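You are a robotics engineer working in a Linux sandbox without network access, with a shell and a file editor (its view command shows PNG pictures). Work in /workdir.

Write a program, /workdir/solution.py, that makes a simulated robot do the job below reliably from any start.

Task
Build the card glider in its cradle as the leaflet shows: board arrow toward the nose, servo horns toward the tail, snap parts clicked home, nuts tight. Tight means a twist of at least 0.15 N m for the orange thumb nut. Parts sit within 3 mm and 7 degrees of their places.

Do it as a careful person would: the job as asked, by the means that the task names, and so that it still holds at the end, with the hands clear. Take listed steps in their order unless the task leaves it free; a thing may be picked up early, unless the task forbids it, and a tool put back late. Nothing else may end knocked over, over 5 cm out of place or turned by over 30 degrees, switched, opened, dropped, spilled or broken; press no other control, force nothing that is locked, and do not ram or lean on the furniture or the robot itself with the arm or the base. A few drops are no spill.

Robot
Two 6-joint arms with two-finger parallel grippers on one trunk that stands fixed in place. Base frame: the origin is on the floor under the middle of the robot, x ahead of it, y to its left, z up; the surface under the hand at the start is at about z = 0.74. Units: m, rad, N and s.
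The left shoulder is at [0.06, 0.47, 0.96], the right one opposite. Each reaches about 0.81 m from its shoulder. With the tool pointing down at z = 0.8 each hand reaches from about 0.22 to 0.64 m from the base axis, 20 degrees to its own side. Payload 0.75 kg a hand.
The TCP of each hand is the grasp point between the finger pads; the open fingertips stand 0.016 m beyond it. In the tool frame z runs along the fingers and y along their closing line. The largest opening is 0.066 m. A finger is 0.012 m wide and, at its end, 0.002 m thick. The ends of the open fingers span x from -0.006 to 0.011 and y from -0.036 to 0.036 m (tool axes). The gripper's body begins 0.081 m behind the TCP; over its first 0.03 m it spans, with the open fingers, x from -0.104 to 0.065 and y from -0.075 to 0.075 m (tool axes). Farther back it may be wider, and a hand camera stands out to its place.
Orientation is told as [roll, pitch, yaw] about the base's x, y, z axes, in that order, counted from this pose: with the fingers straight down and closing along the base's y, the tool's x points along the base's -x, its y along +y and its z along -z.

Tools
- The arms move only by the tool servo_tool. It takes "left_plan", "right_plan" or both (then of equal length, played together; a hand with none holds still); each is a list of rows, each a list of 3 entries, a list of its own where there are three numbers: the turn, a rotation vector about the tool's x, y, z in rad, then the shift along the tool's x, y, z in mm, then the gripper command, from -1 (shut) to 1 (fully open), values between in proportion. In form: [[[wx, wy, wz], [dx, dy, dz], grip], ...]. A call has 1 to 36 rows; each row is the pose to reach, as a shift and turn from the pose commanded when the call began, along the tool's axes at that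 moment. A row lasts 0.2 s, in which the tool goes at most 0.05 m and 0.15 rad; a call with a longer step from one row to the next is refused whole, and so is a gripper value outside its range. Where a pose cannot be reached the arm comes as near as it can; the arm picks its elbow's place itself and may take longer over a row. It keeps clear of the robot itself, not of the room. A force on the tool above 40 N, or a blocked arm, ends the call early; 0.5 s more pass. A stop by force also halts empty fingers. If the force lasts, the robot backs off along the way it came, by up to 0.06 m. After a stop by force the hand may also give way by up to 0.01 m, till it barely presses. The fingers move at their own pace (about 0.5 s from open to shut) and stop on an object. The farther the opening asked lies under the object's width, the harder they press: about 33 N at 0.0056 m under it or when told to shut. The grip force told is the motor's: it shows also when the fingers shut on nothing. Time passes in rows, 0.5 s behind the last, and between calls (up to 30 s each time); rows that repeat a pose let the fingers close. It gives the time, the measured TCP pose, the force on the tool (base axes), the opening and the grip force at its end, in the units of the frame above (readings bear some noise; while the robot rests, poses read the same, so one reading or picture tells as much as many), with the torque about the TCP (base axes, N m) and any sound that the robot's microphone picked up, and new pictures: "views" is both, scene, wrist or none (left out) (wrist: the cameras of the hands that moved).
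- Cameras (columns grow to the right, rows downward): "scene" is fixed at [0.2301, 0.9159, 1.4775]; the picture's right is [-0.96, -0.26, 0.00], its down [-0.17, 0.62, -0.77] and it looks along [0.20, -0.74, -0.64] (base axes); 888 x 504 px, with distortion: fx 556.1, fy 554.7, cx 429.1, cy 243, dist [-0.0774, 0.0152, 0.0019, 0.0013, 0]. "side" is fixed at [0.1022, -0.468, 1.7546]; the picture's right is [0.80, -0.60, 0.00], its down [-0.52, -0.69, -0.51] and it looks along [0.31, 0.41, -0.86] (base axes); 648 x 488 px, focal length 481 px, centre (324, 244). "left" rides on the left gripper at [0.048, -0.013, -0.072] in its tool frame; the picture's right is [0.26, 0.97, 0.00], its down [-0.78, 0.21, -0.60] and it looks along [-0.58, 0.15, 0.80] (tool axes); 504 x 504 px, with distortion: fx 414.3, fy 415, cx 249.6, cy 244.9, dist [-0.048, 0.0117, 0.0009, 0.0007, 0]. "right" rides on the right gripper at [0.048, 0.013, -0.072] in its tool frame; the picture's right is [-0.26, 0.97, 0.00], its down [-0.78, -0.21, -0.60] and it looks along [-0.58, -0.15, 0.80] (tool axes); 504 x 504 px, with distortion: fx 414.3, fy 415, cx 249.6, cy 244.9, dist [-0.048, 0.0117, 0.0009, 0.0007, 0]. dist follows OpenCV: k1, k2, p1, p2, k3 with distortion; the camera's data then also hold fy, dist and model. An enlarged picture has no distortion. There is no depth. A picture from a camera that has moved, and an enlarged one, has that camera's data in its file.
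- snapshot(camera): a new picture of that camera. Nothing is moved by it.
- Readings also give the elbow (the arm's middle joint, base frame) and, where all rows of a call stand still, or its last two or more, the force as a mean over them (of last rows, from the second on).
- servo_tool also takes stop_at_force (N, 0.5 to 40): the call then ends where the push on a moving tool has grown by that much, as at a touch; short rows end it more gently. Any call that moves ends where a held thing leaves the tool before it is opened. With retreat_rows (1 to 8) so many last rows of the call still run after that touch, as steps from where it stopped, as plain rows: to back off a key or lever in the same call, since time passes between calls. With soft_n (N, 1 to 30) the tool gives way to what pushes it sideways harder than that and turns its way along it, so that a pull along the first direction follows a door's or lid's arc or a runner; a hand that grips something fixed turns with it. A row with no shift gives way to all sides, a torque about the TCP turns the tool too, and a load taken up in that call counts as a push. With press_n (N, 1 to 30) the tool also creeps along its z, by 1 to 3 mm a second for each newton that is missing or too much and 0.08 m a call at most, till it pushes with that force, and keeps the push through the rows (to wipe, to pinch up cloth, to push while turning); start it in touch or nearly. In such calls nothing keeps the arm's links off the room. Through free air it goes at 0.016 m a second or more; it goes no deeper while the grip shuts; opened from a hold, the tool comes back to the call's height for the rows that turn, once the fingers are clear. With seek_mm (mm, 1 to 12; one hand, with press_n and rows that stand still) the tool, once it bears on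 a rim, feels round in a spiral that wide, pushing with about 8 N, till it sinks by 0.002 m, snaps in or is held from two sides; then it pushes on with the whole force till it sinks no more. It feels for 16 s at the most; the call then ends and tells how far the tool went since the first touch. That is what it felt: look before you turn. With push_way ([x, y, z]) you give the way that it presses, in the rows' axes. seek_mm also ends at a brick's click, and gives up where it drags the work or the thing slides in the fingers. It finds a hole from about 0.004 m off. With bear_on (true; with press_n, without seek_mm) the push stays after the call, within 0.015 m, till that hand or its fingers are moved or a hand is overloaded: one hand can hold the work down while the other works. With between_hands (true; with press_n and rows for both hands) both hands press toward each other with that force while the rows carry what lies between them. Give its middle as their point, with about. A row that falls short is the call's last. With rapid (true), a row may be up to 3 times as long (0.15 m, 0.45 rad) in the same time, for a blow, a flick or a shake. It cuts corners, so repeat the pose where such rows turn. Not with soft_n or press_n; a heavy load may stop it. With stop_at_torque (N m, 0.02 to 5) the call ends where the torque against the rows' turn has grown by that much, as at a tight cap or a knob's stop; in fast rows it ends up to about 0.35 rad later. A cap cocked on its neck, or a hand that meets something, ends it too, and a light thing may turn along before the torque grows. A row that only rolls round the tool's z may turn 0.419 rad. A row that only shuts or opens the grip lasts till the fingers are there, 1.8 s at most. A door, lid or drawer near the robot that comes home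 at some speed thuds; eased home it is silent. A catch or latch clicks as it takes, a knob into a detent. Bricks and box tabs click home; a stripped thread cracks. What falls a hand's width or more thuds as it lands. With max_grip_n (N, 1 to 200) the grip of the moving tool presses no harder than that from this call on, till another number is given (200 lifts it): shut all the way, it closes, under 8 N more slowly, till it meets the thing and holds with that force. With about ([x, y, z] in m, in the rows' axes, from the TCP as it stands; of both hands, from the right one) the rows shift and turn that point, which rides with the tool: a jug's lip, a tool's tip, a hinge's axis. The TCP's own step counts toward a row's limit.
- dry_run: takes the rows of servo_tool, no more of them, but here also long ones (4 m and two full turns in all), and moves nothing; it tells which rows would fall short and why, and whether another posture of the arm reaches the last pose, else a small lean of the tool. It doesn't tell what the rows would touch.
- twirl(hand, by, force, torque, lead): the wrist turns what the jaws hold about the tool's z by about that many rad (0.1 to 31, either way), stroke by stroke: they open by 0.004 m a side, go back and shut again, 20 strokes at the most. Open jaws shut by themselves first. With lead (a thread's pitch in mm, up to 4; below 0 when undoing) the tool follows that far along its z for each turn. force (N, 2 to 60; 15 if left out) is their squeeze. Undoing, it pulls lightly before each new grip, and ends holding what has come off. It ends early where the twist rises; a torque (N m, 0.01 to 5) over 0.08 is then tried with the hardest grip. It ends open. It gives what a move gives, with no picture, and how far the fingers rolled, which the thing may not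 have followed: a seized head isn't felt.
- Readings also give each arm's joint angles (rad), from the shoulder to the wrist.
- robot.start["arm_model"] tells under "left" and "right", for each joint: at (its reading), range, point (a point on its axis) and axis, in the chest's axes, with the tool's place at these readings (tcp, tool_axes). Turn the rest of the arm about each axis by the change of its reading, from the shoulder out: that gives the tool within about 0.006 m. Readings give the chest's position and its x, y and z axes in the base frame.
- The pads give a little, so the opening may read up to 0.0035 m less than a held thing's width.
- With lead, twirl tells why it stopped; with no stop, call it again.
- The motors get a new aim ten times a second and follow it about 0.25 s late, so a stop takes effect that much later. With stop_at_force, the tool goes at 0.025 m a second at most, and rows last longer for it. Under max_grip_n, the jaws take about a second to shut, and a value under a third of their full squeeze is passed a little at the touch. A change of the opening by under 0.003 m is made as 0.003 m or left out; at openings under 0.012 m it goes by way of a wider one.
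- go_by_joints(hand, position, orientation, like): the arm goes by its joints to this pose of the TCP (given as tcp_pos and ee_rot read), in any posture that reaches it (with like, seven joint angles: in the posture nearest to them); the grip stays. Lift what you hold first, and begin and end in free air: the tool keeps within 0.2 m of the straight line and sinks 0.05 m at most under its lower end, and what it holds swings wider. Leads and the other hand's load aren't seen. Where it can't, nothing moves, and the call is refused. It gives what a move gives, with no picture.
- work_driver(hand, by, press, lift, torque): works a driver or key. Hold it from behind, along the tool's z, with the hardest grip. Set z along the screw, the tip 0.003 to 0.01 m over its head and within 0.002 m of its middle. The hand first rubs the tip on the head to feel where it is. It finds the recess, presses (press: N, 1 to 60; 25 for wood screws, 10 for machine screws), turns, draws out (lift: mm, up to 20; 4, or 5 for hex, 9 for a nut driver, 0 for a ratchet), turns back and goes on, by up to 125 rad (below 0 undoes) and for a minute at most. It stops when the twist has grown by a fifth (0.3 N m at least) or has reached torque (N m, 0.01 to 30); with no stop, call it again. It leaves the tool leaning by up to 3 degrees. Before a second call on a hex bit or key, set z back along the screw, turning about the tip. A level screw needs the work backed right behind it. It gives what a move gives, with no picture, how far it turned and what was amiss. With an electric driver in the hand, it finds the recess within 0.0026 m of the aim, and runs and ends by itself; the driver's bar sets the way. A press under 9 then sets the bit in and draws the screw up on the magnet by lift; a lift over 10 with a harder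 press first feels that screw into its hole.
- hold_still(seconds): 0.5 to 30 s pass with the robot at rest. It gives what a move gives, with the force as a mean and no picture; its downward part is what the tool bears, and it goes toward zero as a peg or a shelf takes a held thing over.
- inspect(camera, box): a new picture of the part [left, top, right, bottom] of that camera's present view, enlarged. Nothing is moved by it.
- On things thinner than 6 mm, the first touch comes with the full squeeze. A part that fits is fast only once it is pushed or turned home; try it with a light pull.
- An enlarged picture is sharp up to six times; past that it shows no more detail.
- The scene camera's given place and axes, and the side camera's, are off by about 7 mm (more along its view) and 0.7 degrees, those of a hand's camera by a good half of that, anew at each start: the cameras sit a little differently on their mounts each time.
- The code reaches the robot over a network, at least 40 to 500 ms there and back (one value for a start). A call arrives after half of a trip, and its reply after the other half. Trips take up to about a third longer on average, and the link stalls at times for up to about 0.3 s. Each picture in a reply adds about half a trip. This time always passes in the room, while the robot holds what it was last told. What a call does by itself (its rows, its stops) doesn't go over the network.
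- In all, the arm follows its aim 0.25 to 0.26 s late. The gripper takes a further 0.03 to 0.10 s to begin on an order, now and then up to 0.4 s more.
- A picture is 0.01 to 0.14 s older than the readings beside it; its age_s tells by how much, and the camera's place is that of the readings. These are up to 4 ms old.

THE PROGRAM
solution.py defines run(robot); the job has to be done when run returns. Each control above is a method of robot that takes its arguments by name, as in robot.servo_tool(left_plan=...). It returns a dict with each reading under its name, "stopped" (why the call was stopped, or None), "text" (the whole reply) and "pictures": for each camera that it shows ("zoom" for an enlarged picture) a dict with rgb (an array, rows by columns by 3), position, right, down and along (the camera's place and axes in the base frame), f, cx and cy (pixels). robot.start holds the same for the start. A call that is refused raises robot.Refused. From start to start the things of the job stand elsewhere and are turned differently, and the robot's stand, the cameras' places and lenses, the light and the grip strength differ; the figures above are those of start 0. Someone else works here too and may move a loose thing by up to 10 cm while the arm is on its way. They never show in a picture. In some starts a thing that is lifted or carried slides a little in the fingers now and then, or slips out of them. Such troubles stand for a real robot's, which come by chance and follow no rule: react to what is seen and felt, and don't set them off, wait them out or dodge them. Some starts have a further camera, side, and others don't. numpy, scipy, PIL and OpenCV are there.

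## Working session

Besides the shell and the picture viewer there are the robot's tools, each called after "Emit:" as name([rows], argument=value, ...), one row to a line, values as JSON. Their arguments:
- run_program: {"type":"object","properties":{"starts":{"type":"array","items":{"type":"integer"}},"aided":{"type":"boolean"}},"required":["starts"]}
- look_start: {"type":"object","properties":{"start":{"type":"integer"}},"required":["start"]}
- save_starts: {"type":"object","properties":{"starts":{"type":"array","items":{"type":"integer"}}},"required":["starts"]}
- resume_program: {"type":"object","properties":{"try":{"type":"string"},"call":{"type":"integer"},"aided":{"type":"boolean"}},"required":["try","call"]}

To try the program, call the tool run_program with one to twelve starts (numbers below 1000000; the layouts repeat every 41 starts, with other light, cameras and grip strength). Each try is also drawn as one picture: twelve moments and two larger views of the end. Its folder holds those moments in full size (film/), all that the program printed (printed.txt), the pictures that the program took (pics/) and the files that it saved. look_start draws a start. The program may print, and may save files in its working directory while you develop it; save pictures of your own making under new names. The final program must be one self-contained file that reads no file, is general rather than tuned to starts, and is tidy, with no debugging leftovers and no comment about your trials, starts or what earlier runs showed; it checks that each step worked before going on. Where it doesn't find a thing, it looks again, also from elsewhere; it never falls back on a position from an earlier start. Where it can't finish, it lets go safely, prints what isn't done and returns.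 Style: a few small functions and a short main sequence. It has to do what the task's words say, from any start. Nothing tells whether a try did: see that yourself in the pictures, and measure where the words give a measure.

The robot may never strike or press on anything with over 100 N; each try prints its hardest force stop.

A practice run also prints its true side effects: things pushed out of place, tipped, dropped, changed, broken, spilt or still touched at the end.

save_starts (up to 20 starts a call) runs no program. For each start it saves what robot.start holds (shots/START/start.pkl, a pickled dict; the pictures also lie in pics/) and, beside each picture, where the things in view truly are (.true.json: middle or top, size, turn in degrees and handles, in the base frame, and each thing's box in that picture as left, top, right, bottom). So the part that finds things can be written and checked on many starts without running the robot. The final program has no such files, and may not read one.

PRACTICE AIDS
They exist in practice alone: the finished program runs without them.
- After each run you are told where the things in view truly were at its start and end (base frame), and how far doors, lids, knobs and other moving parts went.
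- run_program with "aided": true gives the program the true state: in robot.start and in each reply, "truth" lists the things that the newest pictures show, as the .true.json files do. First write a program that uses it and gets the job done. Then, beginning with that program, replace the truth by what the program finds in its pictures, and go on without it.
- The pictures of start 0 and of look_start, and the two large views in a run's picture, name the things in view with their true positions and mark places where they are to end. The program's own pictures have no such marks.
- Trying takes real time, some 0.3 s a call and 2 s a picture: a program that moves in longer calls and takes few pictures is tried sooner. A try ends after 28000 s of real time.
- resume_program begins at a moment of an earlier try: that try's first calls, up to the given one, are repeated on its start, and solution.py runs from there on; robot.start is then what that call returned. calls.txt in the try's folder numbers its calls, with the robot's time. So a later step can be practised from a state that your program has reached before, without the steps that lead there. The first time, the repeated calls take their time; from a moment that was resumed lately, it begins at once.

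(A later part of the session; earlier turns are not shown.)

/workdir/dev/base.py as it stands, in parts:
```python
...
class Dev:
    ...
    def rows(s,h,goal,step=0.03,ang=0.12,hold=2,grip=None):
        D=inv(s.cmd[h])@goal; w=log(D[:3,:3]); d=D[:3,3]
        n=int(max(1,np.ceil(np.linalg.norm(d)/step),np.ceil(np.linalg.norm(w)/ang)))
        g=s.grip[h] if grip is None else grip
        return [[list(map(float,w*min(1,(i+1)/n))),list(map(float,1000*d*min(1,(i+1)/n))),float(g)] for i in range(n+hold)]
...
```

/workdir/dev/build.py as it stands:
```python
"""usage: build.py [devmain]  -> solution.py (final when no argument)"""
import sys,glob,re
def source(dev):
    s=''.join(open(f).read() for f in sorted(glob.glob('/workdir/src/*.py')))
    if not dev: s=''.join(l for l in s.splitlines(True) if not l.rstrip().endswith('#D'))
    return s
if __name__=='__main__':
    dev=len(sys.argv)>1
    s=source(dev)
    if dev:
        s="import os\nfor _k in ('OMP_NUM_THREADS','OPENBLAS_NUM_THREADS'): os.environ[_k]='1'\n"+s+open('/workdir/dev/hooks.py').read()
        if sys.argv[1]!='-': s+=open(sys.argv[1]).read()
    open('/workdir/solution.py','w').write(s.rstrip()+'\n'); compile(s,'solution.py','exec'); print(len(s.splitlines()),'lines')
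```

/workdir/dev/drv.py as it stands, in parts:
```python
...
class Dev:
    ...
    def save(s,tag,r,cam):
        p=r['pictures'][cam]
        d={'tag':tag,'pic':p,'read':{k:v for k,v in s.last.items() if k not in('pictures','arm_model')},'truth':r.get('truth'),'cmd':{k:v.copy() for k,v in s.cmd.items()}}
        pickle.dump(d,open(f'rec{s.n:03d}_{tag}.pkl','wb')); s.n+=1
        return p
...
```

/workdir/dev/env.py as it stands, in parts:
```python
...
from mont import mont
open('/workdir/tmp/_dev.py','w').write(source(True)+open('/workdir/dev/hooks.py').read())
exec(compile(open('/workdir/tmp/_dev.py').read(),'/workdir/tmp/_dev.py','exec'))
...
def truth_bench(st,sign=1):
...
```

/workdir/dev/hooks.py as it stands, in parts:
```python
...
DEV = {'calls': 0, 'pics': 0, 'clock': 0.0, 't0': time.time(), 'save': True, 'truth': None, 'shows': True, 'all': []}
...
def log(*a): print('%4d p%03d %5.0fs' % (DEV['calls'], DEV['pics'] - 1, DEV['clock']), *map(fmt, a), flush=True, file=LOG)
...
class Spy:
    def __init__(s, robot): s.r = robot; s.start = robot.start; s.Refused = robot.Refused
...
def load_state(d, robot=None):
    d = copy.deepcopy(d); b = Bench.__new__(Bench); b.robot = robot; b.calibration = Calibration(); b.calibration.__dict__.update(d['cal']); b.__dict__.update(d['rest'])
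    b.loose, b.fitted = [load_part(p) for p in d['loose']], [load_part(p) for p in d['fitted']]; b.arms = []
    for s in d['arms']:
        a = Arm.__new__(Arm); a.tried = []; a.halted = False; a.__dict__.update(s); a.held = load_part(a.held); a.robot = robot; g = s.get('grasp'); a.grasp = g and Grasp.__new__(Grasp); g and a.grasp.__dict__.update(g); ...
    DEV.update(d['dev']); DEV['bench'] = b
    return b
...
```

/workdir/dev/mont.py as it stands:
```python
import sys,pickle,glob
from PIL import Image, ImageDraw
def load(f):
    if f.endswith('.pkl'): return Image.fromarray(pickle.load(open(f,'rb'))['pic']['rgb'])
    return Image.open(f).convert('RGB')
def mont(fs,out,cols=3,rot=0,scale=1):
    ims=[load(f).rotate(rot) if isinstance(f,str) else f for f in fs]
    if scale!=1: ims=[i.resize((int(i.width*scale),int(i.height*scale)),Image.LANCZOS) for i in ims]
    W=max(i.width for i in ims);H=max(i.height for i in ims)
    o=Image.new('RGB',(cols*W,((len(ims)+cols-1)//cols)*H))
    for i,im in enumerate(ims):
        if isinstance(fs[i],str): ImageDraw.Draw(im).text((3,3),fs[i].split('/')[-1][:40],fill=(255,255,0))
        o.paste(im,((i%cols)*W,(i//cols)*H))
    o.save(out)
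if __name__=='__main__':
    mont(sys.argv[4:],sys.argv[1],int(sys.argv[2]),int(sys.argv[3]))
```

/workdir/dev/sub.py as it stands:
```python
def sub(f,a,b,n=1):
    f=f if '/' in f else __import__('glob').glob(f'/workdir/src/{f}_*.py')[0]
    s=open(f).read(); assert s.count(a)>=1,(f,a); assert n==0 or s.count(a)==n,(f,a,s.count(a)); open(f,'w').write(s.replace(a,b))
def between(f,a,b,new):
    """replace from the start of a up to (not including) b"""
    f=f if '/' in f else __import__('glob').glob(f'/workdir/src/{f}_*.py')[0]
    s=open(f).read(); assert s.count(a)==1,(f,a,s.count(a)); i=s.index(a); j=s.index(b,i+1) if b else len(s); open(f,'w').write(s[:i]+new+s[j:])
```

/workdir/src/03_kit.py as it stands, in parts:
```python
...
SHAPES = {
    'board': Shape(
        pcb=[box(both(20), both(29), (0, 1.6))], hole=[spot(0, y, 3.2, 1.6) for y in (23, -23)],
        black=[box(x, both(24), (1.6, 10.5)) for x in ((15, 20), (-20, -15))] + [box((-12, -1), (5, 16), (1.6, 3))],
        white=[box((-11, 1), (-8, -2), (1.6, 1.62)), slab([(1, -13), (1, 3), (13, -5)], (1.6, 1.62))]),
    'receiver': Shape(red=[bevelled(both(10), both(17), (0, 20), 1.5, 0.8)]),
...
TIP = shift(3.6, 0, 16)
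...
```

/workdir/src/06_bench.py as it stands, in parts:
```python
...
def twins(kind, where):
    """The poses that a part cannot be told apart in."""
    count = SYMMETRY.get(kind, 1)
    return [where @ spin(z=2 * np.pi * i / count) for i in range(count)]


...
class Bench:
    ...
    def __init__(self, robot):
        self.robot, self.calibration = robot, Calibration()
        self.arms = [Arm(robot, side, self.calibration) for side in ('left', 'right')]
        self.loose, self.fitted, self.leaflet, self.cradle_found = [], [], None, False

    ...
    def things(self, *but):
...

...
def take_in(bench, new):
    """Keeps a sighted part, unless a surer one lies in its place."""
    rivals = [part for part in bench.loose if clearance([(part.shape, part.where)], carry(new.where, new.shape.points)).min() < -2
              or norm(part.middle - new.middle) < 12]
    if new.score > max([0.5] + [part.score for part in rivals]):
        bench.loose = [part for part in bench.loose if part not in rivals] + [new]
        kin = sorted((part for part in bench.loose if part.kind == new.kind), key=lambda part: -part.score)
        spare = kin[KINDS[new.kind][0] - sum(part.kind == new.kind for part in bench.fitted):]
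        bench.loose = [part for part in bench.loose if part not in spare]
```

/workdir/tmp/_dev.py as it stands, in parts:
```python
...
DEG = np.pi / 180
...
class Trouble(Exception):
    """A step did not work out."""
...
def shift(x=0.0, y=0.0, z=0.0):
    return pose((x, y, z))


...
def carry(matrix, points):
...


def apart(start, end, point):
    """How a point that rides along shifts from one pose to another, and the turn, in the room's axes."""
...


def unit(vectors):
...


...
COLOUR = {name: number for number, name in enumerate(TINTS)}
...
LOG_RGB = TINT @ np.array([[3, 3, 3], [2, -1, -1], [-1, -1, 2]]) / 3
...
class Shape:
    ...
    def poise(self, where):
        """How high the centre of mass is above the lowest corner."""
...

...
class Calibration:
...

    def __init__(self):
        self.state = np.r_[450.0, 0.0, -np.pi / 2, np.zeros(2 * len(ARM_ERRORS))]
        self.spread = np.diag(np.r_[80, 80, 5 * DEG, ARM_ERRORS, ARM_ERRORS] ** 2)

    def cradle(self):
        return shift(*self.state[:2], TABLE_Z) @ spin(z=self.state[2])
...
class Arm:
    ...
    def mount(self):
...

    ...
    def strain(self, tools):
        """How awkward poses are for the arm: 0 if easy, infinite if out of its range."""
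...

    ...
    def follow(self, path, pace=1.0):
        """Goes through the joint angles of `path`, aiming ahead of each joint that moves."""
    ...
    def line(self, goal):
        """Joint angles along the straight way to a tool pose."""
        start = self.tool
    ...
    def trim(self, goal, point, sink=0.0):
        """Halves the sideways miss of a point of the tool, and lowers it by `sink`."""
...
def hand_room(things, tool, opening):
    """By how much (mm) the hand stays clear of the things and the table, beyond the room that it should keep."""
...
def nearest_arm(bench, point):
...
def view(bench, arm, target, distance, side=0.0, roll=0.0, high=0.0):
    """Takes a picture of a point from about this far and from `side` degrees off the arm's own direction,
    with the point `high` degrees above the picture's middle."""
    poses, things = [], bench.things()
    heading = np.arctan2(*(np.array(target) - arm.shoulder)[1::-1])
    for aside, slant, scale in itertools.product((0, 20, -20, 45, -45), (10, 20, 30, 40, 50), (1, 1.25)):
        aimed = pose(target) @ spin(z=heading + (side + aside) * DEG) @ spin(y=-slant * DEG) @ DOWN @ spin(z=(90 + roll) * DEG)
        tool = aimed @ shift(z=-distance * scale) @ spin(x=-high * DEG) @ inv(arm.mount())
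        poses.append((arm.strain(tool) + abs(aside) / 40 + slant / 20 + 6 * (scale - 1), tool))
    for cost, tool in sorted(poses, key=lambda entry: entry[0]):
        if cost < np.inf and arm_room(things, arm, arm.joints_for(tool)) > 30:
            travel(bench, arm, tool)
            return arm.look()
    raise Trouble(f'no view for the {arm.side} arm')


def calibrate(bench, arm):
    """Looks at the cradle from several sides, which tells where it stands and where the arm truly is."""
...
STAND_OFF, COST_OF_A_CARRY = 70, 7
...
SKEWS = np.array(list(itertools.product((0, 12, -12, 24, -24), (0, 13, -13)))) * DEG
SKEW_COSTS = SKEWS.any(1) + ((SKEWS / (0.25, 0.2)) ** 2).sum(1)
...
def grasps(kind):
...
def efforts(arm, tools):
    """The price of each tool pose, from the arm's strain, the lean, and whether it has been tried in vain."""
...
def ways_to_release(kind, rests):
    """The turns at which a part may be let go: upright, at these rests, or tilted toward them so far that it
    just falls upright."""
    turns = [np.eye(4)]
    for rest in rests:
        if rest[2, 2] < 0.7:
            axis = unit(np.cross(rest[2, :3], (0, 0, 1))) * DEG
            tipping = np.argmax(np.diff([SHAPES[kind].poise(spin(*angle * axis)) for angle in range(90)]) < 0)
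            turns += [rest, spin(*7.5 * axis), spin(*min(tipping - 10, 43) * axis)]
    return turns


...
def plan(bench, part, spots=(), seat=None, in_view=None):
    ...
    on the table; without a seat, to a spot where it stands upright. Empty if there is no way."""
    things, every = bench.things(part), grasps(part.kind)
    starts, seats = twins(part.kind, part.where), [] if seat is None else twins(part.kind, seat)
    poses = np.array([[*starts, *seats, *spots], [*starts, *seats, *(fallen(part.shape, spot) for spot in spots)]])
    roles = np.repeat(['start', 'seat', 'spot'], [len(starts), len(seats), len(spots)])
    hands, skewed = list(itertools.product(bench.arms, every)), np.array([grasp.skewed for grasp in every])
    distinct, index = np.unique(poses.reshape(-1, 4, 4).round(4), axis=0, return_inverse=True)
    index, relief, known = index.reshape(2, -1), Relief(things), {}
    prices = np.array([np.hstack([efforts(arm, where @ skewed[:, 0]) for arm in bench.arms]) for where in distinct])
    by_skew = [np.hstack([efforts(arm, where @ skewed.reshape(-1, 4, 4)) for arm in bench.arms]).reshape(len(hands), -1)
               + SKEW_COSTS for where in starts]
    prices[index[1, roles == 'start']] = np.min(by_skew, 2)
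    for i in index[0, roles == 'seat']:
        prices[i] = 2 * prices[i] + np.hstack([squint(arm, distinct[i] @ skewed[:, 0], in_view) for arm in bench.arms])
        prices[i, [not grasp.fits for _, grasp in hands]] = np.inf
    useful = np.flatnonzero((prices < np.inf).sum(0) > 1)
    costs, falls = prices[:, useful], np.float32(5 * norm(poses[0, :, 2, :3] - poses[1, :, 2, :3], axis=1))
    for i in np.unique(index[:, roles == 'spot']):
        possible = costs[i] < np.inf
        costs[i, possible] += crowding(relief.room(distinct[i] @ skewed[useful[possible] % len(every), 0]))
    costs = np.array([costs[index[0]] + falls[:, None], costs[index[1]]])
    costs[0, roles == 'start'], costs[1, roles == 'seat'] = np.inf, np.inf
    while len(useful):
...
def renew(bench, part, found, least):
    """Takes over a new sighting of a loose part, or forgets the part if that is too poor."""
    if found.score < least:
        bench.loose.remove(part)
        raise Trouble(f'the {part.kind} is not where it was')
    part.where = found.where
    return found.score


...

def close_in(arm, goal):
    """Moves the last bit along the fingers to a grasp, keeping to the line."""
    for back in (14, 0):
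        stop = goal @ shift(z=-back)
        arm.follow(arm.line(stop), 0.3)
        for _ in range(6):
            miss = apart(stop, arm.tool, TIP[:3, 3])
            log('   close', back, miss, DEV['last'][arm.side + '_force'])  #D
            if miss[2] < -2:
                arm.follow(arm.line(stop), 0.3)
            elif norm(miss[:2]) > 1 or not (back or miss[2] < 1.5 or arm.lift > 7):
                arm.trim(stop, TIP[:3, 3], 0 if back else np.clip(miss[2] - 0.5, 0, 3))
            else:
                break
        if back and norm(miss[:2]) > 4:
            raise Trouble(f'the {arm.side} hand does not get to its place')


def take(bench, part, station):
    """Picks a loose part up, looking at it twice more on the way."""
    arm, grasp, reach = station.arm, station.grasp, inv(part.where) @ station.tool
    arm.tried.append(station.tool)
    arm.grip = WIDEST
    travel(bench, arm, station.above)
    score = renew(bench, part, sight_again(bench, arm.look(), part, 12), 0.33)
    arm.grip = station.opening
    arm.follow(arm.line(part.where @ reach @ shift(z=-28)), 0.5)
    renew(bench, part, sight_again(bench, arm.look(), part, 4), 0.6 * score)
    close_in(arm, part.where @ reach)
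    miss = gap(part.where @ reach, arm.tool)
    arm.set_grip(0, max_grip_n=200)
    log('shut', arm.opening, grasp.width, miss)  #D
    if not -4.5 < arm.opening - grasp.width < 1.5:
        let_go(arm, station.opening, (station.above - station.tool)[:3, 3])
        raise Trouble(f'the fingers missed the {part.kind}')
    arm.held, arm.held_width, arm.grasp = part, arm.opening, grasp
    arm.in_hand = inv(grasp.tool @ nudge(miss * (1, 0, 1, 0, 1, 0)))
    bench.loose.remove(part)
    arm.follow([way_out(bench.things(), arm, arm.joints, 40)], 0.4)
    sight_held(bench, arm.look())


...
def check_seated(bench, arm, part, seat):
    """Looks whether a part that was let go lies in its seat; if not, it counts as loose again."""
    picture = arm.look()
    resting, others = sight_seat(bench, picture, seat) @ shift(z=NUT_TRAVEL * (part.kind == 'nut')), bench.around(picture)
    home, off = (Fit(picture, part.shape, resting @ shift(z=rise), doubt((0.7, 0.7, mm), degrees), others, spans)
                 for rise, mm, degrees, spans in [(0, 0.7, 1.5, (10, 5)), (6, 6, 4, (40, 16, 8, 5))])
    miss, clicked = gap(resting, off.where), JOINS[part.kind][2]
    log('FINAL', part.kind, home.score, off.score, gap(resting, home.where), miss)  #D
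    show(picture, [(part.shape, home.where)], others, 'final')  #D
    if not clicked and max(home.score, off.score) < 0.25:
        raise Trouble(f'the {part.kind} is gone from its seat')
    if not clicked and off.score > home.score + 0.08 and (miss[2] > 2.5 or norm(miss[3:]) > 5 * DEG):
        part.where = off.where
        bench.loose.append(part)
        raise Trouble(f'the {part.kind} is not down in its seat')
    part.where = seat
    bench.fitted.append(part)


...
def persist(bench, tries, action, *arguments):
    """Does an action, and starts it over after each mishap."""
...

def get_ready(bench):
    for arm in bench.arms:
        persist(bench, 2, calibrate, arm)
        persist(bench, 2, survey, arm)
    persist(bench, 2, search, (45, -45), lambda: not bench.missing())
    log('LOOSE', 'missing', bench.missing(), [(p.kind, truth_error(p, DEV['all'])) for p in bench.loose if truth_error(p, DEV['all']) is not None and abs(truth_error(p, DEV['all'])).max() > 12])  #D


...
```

```bash
cd /workdir; dev/py - <<'E'
from sub import *
sub('08',"""        if rest[2, 2] < 0.7:
""","""        if rest[2, 2] < 0.7 and SHAPES[kind].poise(rest) < 25:
""")
sub('08',"""    prices = np.array([np.hstack([efforts(arm, where @ skewed[:, 0]) for arm in bench.arms]) for where in distinct])
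    by_skew = [np.hstack([efforts(arm, where @ skewed.reshape(-1, 4, 4)) for arm in bench.arms]).reshape(len(hands), -1)
               + SKEW_COSTS for where in starts]
""","""    unfit = np.array([not grasp.fits for _, grasp in hands])
    prices = np.array([np.hstack([efforts(arm, where @ skewed[:, 0]) for arm in bench.arms]) + 0.3 * unfit for where in distinct])
    by_skew = [np.hstack([efforts(arm, where @ skewed.reshape(-1, 4, 4)) for arm in bench.arms]).reshape(len(hands), -1)
               + SKEW_COSTS + 0.3 * unfit[:, None] for where in starts]
""")
sub('08',"prices[i, [not grasp.fits for _, grasp in hands]] = np.inf","prices[i, unfit] = np.inf")
between('09',"def close_in","def take(",'''def close_in(arm, goal):
    """Moves the last bit along the fingers to a grasp, keeping to the line."""
    miss = np.zeros(6)
    for back in (14, 0):
        stop = goal @ shift(z=-back)
        arm.follow(arm.line(shift(z=max(-miss[2], 0)) @ stop), 0.3)
        for _ in range(6):
            miss, blocked = apart(stop, arm.tool, TIP[:3, 3]), arm.lift > 7.5
            log('   close', back, miss, DEV['last'][arm.side + '_force'])  #D
            if blocked and miss[2] > 3.5:
                raise Trouble(f'the {arm.side} hand meets something')
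            if miss[2] < (-6 if back else -2.5):
                arm.follow(arm.line(stop), 0.3)
            elif norm(miss[:2]) > 1 or not (back or blocked or miss[2] < 1.5):
                arm.trim(stop, TIP[:3, 3], 0 if back or blocked else np.clip(miss[2] - 0.5, 0, 3))
            else:
                break
        if back and norm(miss[:2]) > 4:
            raise Trouble(f'the {arm.side} hand does not get to its place')


''')
sub('07',"itertools.product((0, 20, -20, 45, -45), (10, 20, 30, 40, 50), (1, 1.25))","itertools.product((0, 20, -20, 45, -45, 90, -90), range(-30, 51, 10), (1, 1.25, 0.8))")
sub('07',"abs(aside) / 40 + slant / 20 + 6 * (scale - 1)","abs(aside) / 40 + abs(slant - 12) / 20 + 6 * abs(scale - 1)")
sub('05',"""    def __init__(self):
        self.state = np.r_[450.0""","""    def __init__(self):
        self.reset()

    def reset(self):
        self.state = np.r_[450.0""")
between('11',"def get_ready","    persist(bench, 2, search",'''def get_bearings(bench):
    bench.calibration.reset()
    bench.cradle_found, bench.leaflet = False, None
    for arm in bench.arms:
        calibrate(bench, arm)


def get_ready(bench):
    persist(bench, 3, get_bearings)
    for arm in reversed(bench.arms):
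        persist(bench, 2, survey, arm)
''')
sub('06',"self.loose, self.fitted, self.leaflet, self.cradle_found = [], [], None, False","self.loose, self.fitted, self.refuted, self.leaflet, self.cradle_found = [], [], [], None, False")
sub('06',"""    if new.score > max([0.5] + [part.score for part in rivals]):
""","""    doubtful = any(kind == new.kind and norm(place - new.middle) < 15 for kind, place in bench.refuted)
    if new.score > max([0.6 if doubtful else 0.5] + [part.score for part in rivals]):
""")
sub('09',"""        bench.loose.remove(part)
        raise Trouble(f'the {part.kind} is not where""","""        bench.loose.remove(part)
        bench.refuted.append((part.kind, part.middle))
        raise Trouble(f'the {part.kind} is not where""")
sub('09',"max(home.score, off.score) < 0.25","max(home.score, off.score) < 0.3")
sub('dev/hooks.py',"b.__dict__.update(d['rest'])","b.refuted = []; b.__dict__.update(d['rest'])")
E
cat > tmp/t36.py <<'E'
from env import *
import env
b=truth_bench(30); b.loose=[]
class Done(Exception): pass
def tr(bench,arm,tool): raise Done(tool)
env.travel=tr
for dist,high,side in [(190,10,0),(260,10,0),(330,0,0),(330,0,60),(330,0,-60)]:
    print(dist,side)
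    for x in range(680,170,-50):
        row=''
        for y in range(690,-560,-60):
            t=np.array([x,y,750.]); arm=nearest_arm(b,t)
            try: view(b,arm,t,dist,side,0,high)
            except Done as d:
                c=d.args[0]@arm.mount(); row+='%3d'%(np.arccos(unit(c[:3,3]-t)[2])/DEG)
            except Trouble: row+='  X'
        print(x,row)
E
time timeout 500 dev/py tmp/t36.py
```

```text
190 0
680  40 40 40 40 40 40 50 50 50 50 50 50  X 50 50 50 40 40 40 40 39
630  29 30 30 29 40 40 40 50 40 40 39 50 50 50 40 40 30 30 29 29 29
580  30 20 19 19 29 29 20 30 29 30 40 39 50 40 30 30 20 19 19 19 19
530  20 10 10  9 19 19 20 19 19 29 30 40 40 29 29 19 19 10 10 10 10
480  10 10 10 10  9 10 10 10  9 19 30 29 29 29 19 10 10 10 10 10 10
430  10 10 10 10  9 10 10 10 10 10 20 29 29 19 10 10 10 10 10 10 10
380  10 10 10 10  9 10 10 10 10 10  9 19 19 10 10 10 10 10 10 10 10
330  10 10  9 10  9 10 10 10  9  9 10 10 19 10 10 10 10 10 10 10 10
280  10 10 10 10 10 10 10 10 10 10 10 10 10 10 10 10 10 10 10 10 10
230  10 10  0  0  0 10 10 10 10 10  0  0  0  0 10 10 10 10  0  0  0
180   9 10 29 29 19  0  0  0 29 30 30 30 30 30 30 30  9 20  9 29 29
260 0
680  40 40 30 29 29 30 40 40 40 40 50 50 50 50 40 40 40 40 30 30 29
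630  30 30 30 29 30 30 30 30 39 40 40 50 50 40 40 29 30 30 30 29 30
580  19 19 19 19 19 19 19 19 30 29 40 40 40 40 30 30 19 19 19 19 19
530  19  9  9  9  9  9 19 19 19 19 30 40 40 29 19 19 19  9  9  9  9
480   9  9  9  9  9  9  9  9  9 19 19 30 30 19 19  9  9  9  9  9  9
430   9  9  9  9  9  9  9  9  9  9 19 30 30 19  9  9  9  9  9  9  9
380   9  9  9  9  9  9  9  9  9  9  9 19 19  9  9  9  9  9  9  9  9
330   9  9  9  9  9  9  9  9  9  9  9 19 19  9  9  9  9  9  9  9  9
280   9  9  9  9  9  9  9  9  9  9  9  9  9  9  9  9  9  9  9  9  9
230   9  9  9  0  0  0  9  9  9  9  9  9 19 19 19  9  9  9  0  0  0
180   9  9  0  9  9  0  9  9  9  9  9  9 19  0  0  0 19  0  9  9  9
330 0
680  40 40 30 30 30 30 40 40 40 40 50 50 50 50 40 40 40 40 30 30 30
630  30 30 30 30 30 30 30 30 30 40 40 50 50 40 40 30 30 30 30 30 30
580  30 19 19 19 19 19 19 30 30 30 40 40 40 40 30 30 30 19 19 19 19
530  19 20 19 19 19 19 19 19 19 30 30 40 40 30 30 19 19 19 19 19 19
480  19 19 19 10 10 10 19 19 19 19 30 30 30 30 19 19 20 19 10 10 10
430  10 10 10 10 10 10 10 10 19 19 19 30 30 19 19 19 10 10 10 10 10
380  10 10 10 10 10 10 10 10 10 19 19 19 19 19 19 10 10 10 10 10 10
330  10 10 10 10 10 10 10 10 10 10 19 19 19 19 10 10 10 10 10 10 10
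280  10 10 10 10 10 10 10 10 10 10 19 19 19 19 10 10 10 10 10 10 10
230  10 10 10 10  0 10 10 10 10 10 10 19 19 10 10 10 10 10 10  0 10
180  10 10  0 10 10  0 10 10 10 10 10 19 19 10 10 10 10 10  0 10 10
330 60
680  39 40 40 40 40 40 40 40 50 50 50 50 50 50 50 50 40 40 40 40 40
630  40 30 40 30 30 40 30 30 40 40 50 50 50 50 40 40 40 30 40 30 30
580  30 30 19 19 19 19 19 30 30 40 40 50 50 40 40 30 30 19 19 19 20
530  19 10 10 10 10 10 10 19 19 30 30 40 40 40 30 19 19 10 10 10 10
480  10 10 10 10 10 10 10 10 10 19 30 40 40 30 19 10 10 10 10 10 10
430  10 10 10 10 10 10 10 10 10 10 19 30 40 20 10 10 10 10 10 10 10
380  10 10 10 10 10 10 10 10 10 10 10 30 30 10 10 10 10 10 10 10 10
330  10 10 10 10 10 10 10 10 10 10 10 19 19 10 10 10 10 10 10 10 10
280  10 10 10 10 10 10 10 10 10 10 10 10 10 10 10 10 10 10 10 10 10
230  10 10 10  0  0 10 10 10 10 10 10 10 10 10 10 10 10 10 10  0  0
180  10 10  0 10 10 10  0 10 10 10 10 10 10 10 10 10 10 10 19 10 10
330 -60
680  40 40 40 40 40 40 40 40 50 50 50 50 50 50 50 50 40 40 40 40 40
630  40 30 39 30 30 40 30 30 40 40 50 50 50 50 40 40 40 30 30 30 30
580  30 30 20 19 19 19 19 30 30 40 40 50 50 39 40 40 30 19 19 19 19
530  19 10 10 10 10 10 10 19 19 30 30 40 40 40 30 19 19 10 10 10 10
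480  10 10 10 10 10 10 10 10 10 19 30 39 40 30 19 10 10 10 10 10 10
430  10 10 10 10 10 10 10 10 10 10 20 30 30 19 10 10 10 10 10 10 10
380  10 10 10 10 10 10 10 10 10 10 10 30 30 10 10 10 10 10 10 10 10
330  10 10 10 10 10 10 10 10 10 10 10 19 19 10 10 10 10 10 10 10 10
280  10 10 10 10 10 10 10 10 10 10 10 10 10 10 10 10 10 10 10 10 10
230  10 10 10  0  0 10 10 10 10 10 10 10 10 10 10 10 10 10  0  0  0
180  10 10  0 10 10 19  0 10 10 10 10 10 10 10 10 10 10  0 10 10 10
real	2m40.410s
user	2m34.780s
sys	0m0.351s
```

```bash
cd /workdir; (timeout 1500 dev/py tmp/t17.py $(seq -s, 0 2 39) > tmp/c1.txt 2>&1 &); (timeout 1500 dev/py tmp/t17.py $(seq -s, 1 2 39) > tmp/c2.txt 2>&1 &); sleep 500; grep -c start tmp/c1.txt tmp/c2.txt; grep -h "NONE\|Error\|missing \[.\+\]" tmp/c1.txt tmp/c2.txt
```

```text
tmp/c1.txt:20
tmp/c2.txt:20
  7 receiver NONE 1.9s [622.  26.]
  9 left wing NONE 1.3s [ 700. -177.]
  13 battery NONE 3.9s [594. -29.]
```

```bash
cd /workdir; cat tmp/c1.txt tmp/c2.txt | grep -v "^start" | awk '{m=0; for(i=1;i<=NF;i++) if($i ~ /^c[0-9]/){v=substr($i,2)+0; if(v>m)m=v}; if(m>6 || $0 ~ /NONE/) print}' | cut -c1-200; dev/m 3 600 shots/7/pics/*scene.png shots/9/pics/*scene.png shots/13/pics/*scene.png
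```

```text
  0 boom  4.0s [410. 332.] | l w22 c0.3 k0 l0 t90 | l w22 c7.3 k0 l49 t41 | l w28 c0.0 k0 l0 t0 | l w28 c0.3 k0 l0 t0
  0 servo  11.1s [558.  81.] | l w13 c11.2 k27 l26 t0 | l w13 c1.2 k0 l23 t0
  0 servo  4.1s [568.   9.] | r w13 c6.3 k18 l39 t0 | r w13 c1.1 k0 l38 t0 | l w13 c0.0 k0 l0 t0 | l w13 c0.0 k0 l0 t0
  4 boom  3.7s [472. 395.] | l w22 c0.3 k0 l0 t90 | l w22 c7.3 k0 l49 t41 | l w28 c0.0 k0 l8 t0 | l w28 c0.4 k0 l8 t0
  6 boom  2.8s [471. 355.] | l w22 c0.3 k0 l0 t90 | l w22 c7.3 k0 l49 t41 | l w28 c0.0 k0 l0 t0 | l w28 c0.3 k0 l0 t0
  8 battery  3.6s [ 668. -259.] | r w30 c6.4 k27 l32 t0 | r w30 c3.0 k0 l30 t0
  8 boom  2.0s [724. 464.] | l w22 c3.3 k13 l26 t90 | l w22 c7.7 k0 l53 t41 | l w28 c0.4 k0 l15 t0 | l w28 c0.5 k0 l15 t0
  10 fin  7.0s [470. 518.] | l w44 c1.6 k0 l45 t97 | l w44 c8.3 k0 l53 t0
  12 board  2.1s [556. 162.] | l w40 c4.9 k12 l30 t0 | l w40 c6.3 k0 l30 t0
  12 receiver  11.2s [571.  16.] | l w20 c6.5 k18 l32 t0 | l w20 c1.0 k0 l30 t0 | l w34 c0.4 k0 l23 t0 | l w34 c0.9 k0 l23 t0
  12 boom  4.2s [641. 116.] | l w22 c4.2 k13 l32 t90 | l w22 c7.9 k0 l55 t41 | l w28 c0.0 k0 l8 t0 | l w28 c0.4 k0 l8 t0
  14 boom  3.4s [685. 443.] | l w22 c3.9 k13 l20 t90 | l w22 c7.5 k0 l51 t41 | l w28 c0.0 k0 l0 t0 | l w28 c0.3 k0 l0 t0
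  22 receiver  0.7s [734. 517.] | l w34 c6.1 k18 l32 t0 | l w34 c1.5 k0 l30 t0
  24 ROOM for tailplane fin 6.1s | l w44 c6.1 k0 l23 t90 | l w44 c3.6 k0 l51 t17
  26 boom  2.8s [262. 455.] | l w22 c1.1 k0 l15 t90 | l w22 c7.7 k0 l51 t41 | l w28 c0.0 k0 l0 t0 | l w28 c0.3 k0 l0 t0
  28 boom  4.0s [420. 486.] | l w22 c0.3 k0 l0 t90 | l w22 c7.3 k0 l49 t41 | l w28 c0.0 k0 l0 t0 | l w28 c0.3 k0 l0 t0
  28 left wing  1.4s [546. -38.] | r w28 c2.9 k0 l37 t0 | r w28 c1.4 k0 l37 t0 | r w28 c1.4 k0 l38 t0 | r w28 c2.5 k0 l38 t0 | l w60 c7.1 k0 l23 t0 | l w60 c1.1 k0 l23 t0
  30 boom  2.1s [434. 474.] | l w22 c0.3 k0 l0 t90 | l w22 c7.3 k0 l49 t41 | l w28 c0.0 k0 l0 t0 | l w28 c0.3 k0 l0 t0
  32 boom  1.7s [436. 541.] | l w22 c0.3 k0 l0 t90 | l w22 c7.3 k0 l49 t41 | l w28 c0.0 k0 l0 t0 | l w28 c0.3 k0 l0 t0
  36 board  2.2s [542.  -3.] | l w40 c6.4 k12 l37 t0 | l w40 c2.6 k0 l37 t0
  36 battery  3.9s [ 568. -164.] | r w30 c0.7 k0 l30 t0 | r w30 c8.4 k0 l30 t0
  3 boom  3.0s [524. 444.] | l w22 c0.3 k0 l0 t90 | l w22 c7.3 k0 l49 t41 | l w28 c0.0 k0 l0 t0 | l w28 c0.3 k0 l0 t0
  5 board  2.6s [622. -55.] | r w40 c8.3 k24 l38 t0 | r w40 c1.1 k0 l37 t0 | r w40 c0.4 k0 l23 t0 | r w40 c0.9 k0 l23 t0
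  7 receiver NONE 1.9s [622.  26.]
  9 left wing NONE 1.3s [ 700. -177.]
  11 boom  3.4s [620. 360.] | l w22 c0.3 k0 l0 t90 | l w22 c7.3 k0 l49 t41 | l w28 c0.0 k0 lnan t0 | l w28 c0.3 k0 l0 t0
  11 left wing  1.6s [ 541. -228.] | r w60 c1.5 k0 l38 t0 | r w60 c9.8 k0 l38 t0
  13 battery NONE 3.9s [594. -29.]
  13 boom  3.0s [284. 324.] | l w22 c0.4 k0 l8 t90 | l w22 c7.4 k0 l49 t41 | l w28 c0.0 k0 l0 t0 | l w28 c0.3 k0 l0 t0
  15 boom  2.5s [688. 353.] | l w22 c0.5 k0 l15 t90 | l w22 c7.5 k0 l51 t41 | l w28 c0.0 k0 l0 t0 | l w28 c0.3 k0 l0 t0
  17 boom  2.8s [452. 227.] | l w22 c0.3 k0 l0 t90 | l w22 c7.3 k0 l49 t41 | l w28 c0.0 k0 l8 t0 | l w28 c0.4 k0 l8 t0
  19 left wing  2.9s [556.  -9.] | r w60 c3.2 k0 l37 t0 | r w60 c1.1 k0 l37 t0 | l w60 c6.3 k0 l45 t0 | l w60 c1.7 k0 l45 t0 | l w60 c0.4 k0 l8 t0 | l w60 c0.2 k0 l8 t0
  21 battery  4.2s [ 393. -180.] | r w30 c1.0 k0 l30 t0 | r w30 c8.4 k0 l30 t0
  21 left wing  7.6s [530. -28.] | l w28 c8.1 k24 l15 t0 | l w28 c0.5 k0 l15 t0 | l w60 c0.4 k0 l8 t0 | l w60 c0.2 k0 l8 t0
  23 fin  7.1s [244. 474.] | l w44 c1.0 k0 l8 t97 | l w44 c0.0 k0 l8 t97 | l w44 c1.6 k0 l45 t97 | l w44 c6.1 k0 l53 t0
  27 receiver  9.2s [575.   9.] | r w20 c11.0 k27 l46 t0 | r w20 c2.0 k0 l45 t0 | r w34 c0.0 k0 l0 t0 | r w34 c0.0 k0 l0 t0 | l w34 c0.0 k0 l0 t0 | l w34 c0.1 k0 l0 t0
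  29 boom  3.3s [525. 543.] | l w22 c0.3 k0 l0 t90 | l w22 c7.3 k0 l49 t41 | l w28 c0.0 k0 l0 t0 | l w28 c0.3 k0 l0 t0
  31 receiver  1.7s [620.  -8.] | l w20 c10.6 k18 l46 t0 | l w20 c2.0 k0 l45 t0 | l w34 c0.4 k0 l23 t0 | l w34 c0.9 k0 l23 t0
  33 boom  4.5s [311. 439.] | l w22 c0.5 k0 l8 t90 | l w22 c7.4 k0 l49 t41 | l w28 c0.0 k0 l0 t0 | l w28 c0.3 k0 l0 t0
  33 fin  6.6s [225. 278.] | l w44 c0.2 k0 l16 t97 | l w44 c0.2 k0 l15 t97 | l w44 c1.6 k0 l45 t97 | l w44 c6.7 k0 l53 t0
  33 left wing  3.3s [506. -54.] | l w60 c7.3 k0 l30 t0 | l w60 c2.3 k0 l30 t0
  35 left wing  1.8s [ 526. -154.] | r w28 c0.6 k0 l8 t0 | r w28 c0.3 k0 l8 t0 | l w60 c6.4 k0 l38 t0 | l w60 c4.6 k0 l38 t0
  37 receiver  4.9s [639. 145.] | l w34 c8.4 k24 l23 t0 | l w34 c0.9 k0 l23 t0
  39 boom  3.5s [485. 516.] | l w22 c0.3 k0 l0 t90 | l w22 c7.3 k0 l49 t41 | l w28 c0.0 k0 l0 t0 | l w28 c0.3 k0 l0 t0
```

View /workdir/tmp/a.png

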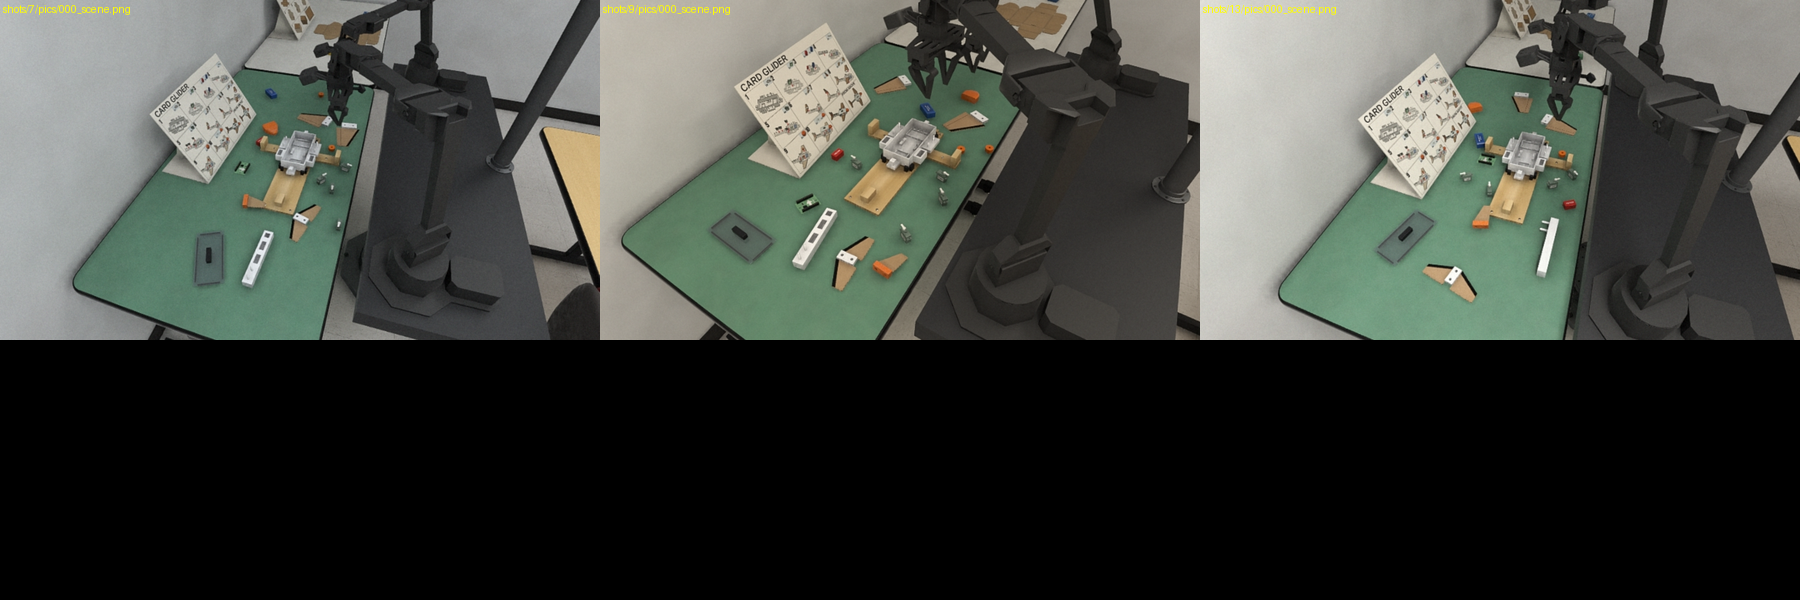

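```bash
cd /workdir; cat > tmp/t37.py <<'E'
from env import *
from PIL import ImageDraw
def top(b,name,extra=()):
    S=1.2; im=Image.new('RGB',(1100,700),(60,110,80)); d=ImageDraw.Draw(im)
    px=lambda p:((550-p[1])*S*0.85,(850-p[0])*S*0.85)
    sol=[(carry(w,s)[:,2].max(),carry(w,s),c) for sh,w in b.things()[1:]+list(extra) for c,g in sh.by_colour.items() for s in g]
    for z,s,c in sorted(sol,key=lambda x:x[0]):
        try: h=ConvexHull(s[:,:2]).vertices
        except Exception: continue
        col=tuple(int(v) for v in np.clip(np.exp(LOG_RGB[COLOUR[c]])*np.array([90,130,105]),0,255))
        d.polygon([px(p) for p in s[h]],fill=col,outline=(0,0,0))
    for a in b.arms:
        for r in (600,700):
            c=px(a.shoulder); rr=r*S*0.85; d.ellipse([c[0]-rr,c[1]-rr,c[0]+rr,c[1]+rr],outline=(255,255,0))
    im.save(name)
if __name__=='__main__':
  for st,k in [(7,'receiver'),(9,'left wing'),(13,'battery')]:
    b=truth_bench(st,1); top(b,f'tmp/top{st}.png')
    p=[q for q in b.loose if q.kind==k][0]; th=b.things(p); rows=[]
    print(st,k,p.where[:3,3],np.arctan2(p.where[1,0],p.where[0,0])/DEG,b.calibration.state[:3],b.leaflet[:2,3])
    for arm in b.arms:
        for g in grasps(k):
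            for w in twins(k,p.where)[:1]:
                tools=w@g.skewed; e=efforts(arm,tools)
                for s in np.flatnonzero(e<np.inf):
                    op=min(g.spans[s]+6.2,66)
                    if op-g.spans[s]<2: continue
                    rows.append((hand_room(th,tools[s],op),arm.side,g.width,g.fits,SKEWS[s]/DEG,e[s],arm.strain(tools[s]@shift(z=-STAND_OFF)),np.arccos(-tools[s][2,2])/DEG,op-g.spans[s]))
    for r in sorted(rows,key=lambda r:-r[0])[:8]: print('   ',*map(fmt,r))
E
timeout 300 dev/py tmp/t37.py; dev/m 2 900 tmp/top7.png tmp/top9.png tmp/top13.png
```

```text
7 receiver [622.  26. 740.] -25.0 [460.    60.    -1.57] [720.02  66.93]
    -5.42 right 20 False [-12. -13.] 10.62 inf 46.45 6.20
    -7.53 left 34 True [-24. -13.] 6.63 0.6105048691045205 46.45 6.20
    -7.84 left 34 True [-24.   0.] 5.85 inf 45.00 6.20
    -8.25 left 34 True [-24.  13.] 6.22 1.3491190735489336 39.37 6.20
    -8.55 left 34 True [0. 0.] 5.69 2.897094895122528 45.00 6.20
    -9.18 left 34 True [-12. -13.] 6.34 inf 46.45 6.20
    -9.64 left 34 True [-12. -13.] 9.09 1.6641744084605956 39.37 6.20
    -9.88 left 34 True [-12.  13.] 8.40 0.6325530336998821 39.37 6.20
9 left wing [ 670.91 -223.85  740.  ] -36.0 [460.   110.    -1.57] [697.24 166.77]
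    3.97 right 28 False [24.  0.] 5.35 0.7233318793639154 22.50 6.20
    3.85 right 28 False [24.  0.] 2.46 0.017090217792891417 30.00 6.20
    3.85 right 28 False [12.  0.] 5.47 0.5420919138008071 30.00 6.20
    3.85 right 28 False [24.  0.] 1.90 0.0 30.00 6.20
    3.58 right 28 False [12.  0.] 3.40 0.026737024284583674 37.50 6.20
    3.58 right 28 False [24.  0.] 1.32 0.0 37.50 6.20
    3.58 right 28 False [12.  0.] 3.81 0.06642954379805038 37.50 6.20
    3.58 right 28 False [24.  0.] 1.45 0.0 37.50 6.20
13 battery [594. -29. 740.] 29.999999999999996 [410.    10.    -1.57] [664.54  67.23]
    -3.72 left 30 True [24. 13.] 8.43 inf 46.45 6.20
    -5.11 right 60 True [ 0. 13.] 4.62 0.010753832494277953 32.45 3.69
    -7.79 right 60 True [ 0. 13.] 3.38 2.4364505344174407 39.37 3.69
    -7.80 left 30 True [ 12. -13.] 8.40 inf 46.45 6.20
    -7.80 left 30 False [ 24. -13.] 5.49 1.6043055912455544 46.45 6.20
    -7.93 left 30 False [24.  0.] 6.49 0.6137547814983031 37.50 6.20
    -8.25 left 30 True [ 12. -13.] 8.75 inf 50.76 6.20
    -8.58 left 30 True [12.  0.] 8.22 inf 45.00 6.20
```

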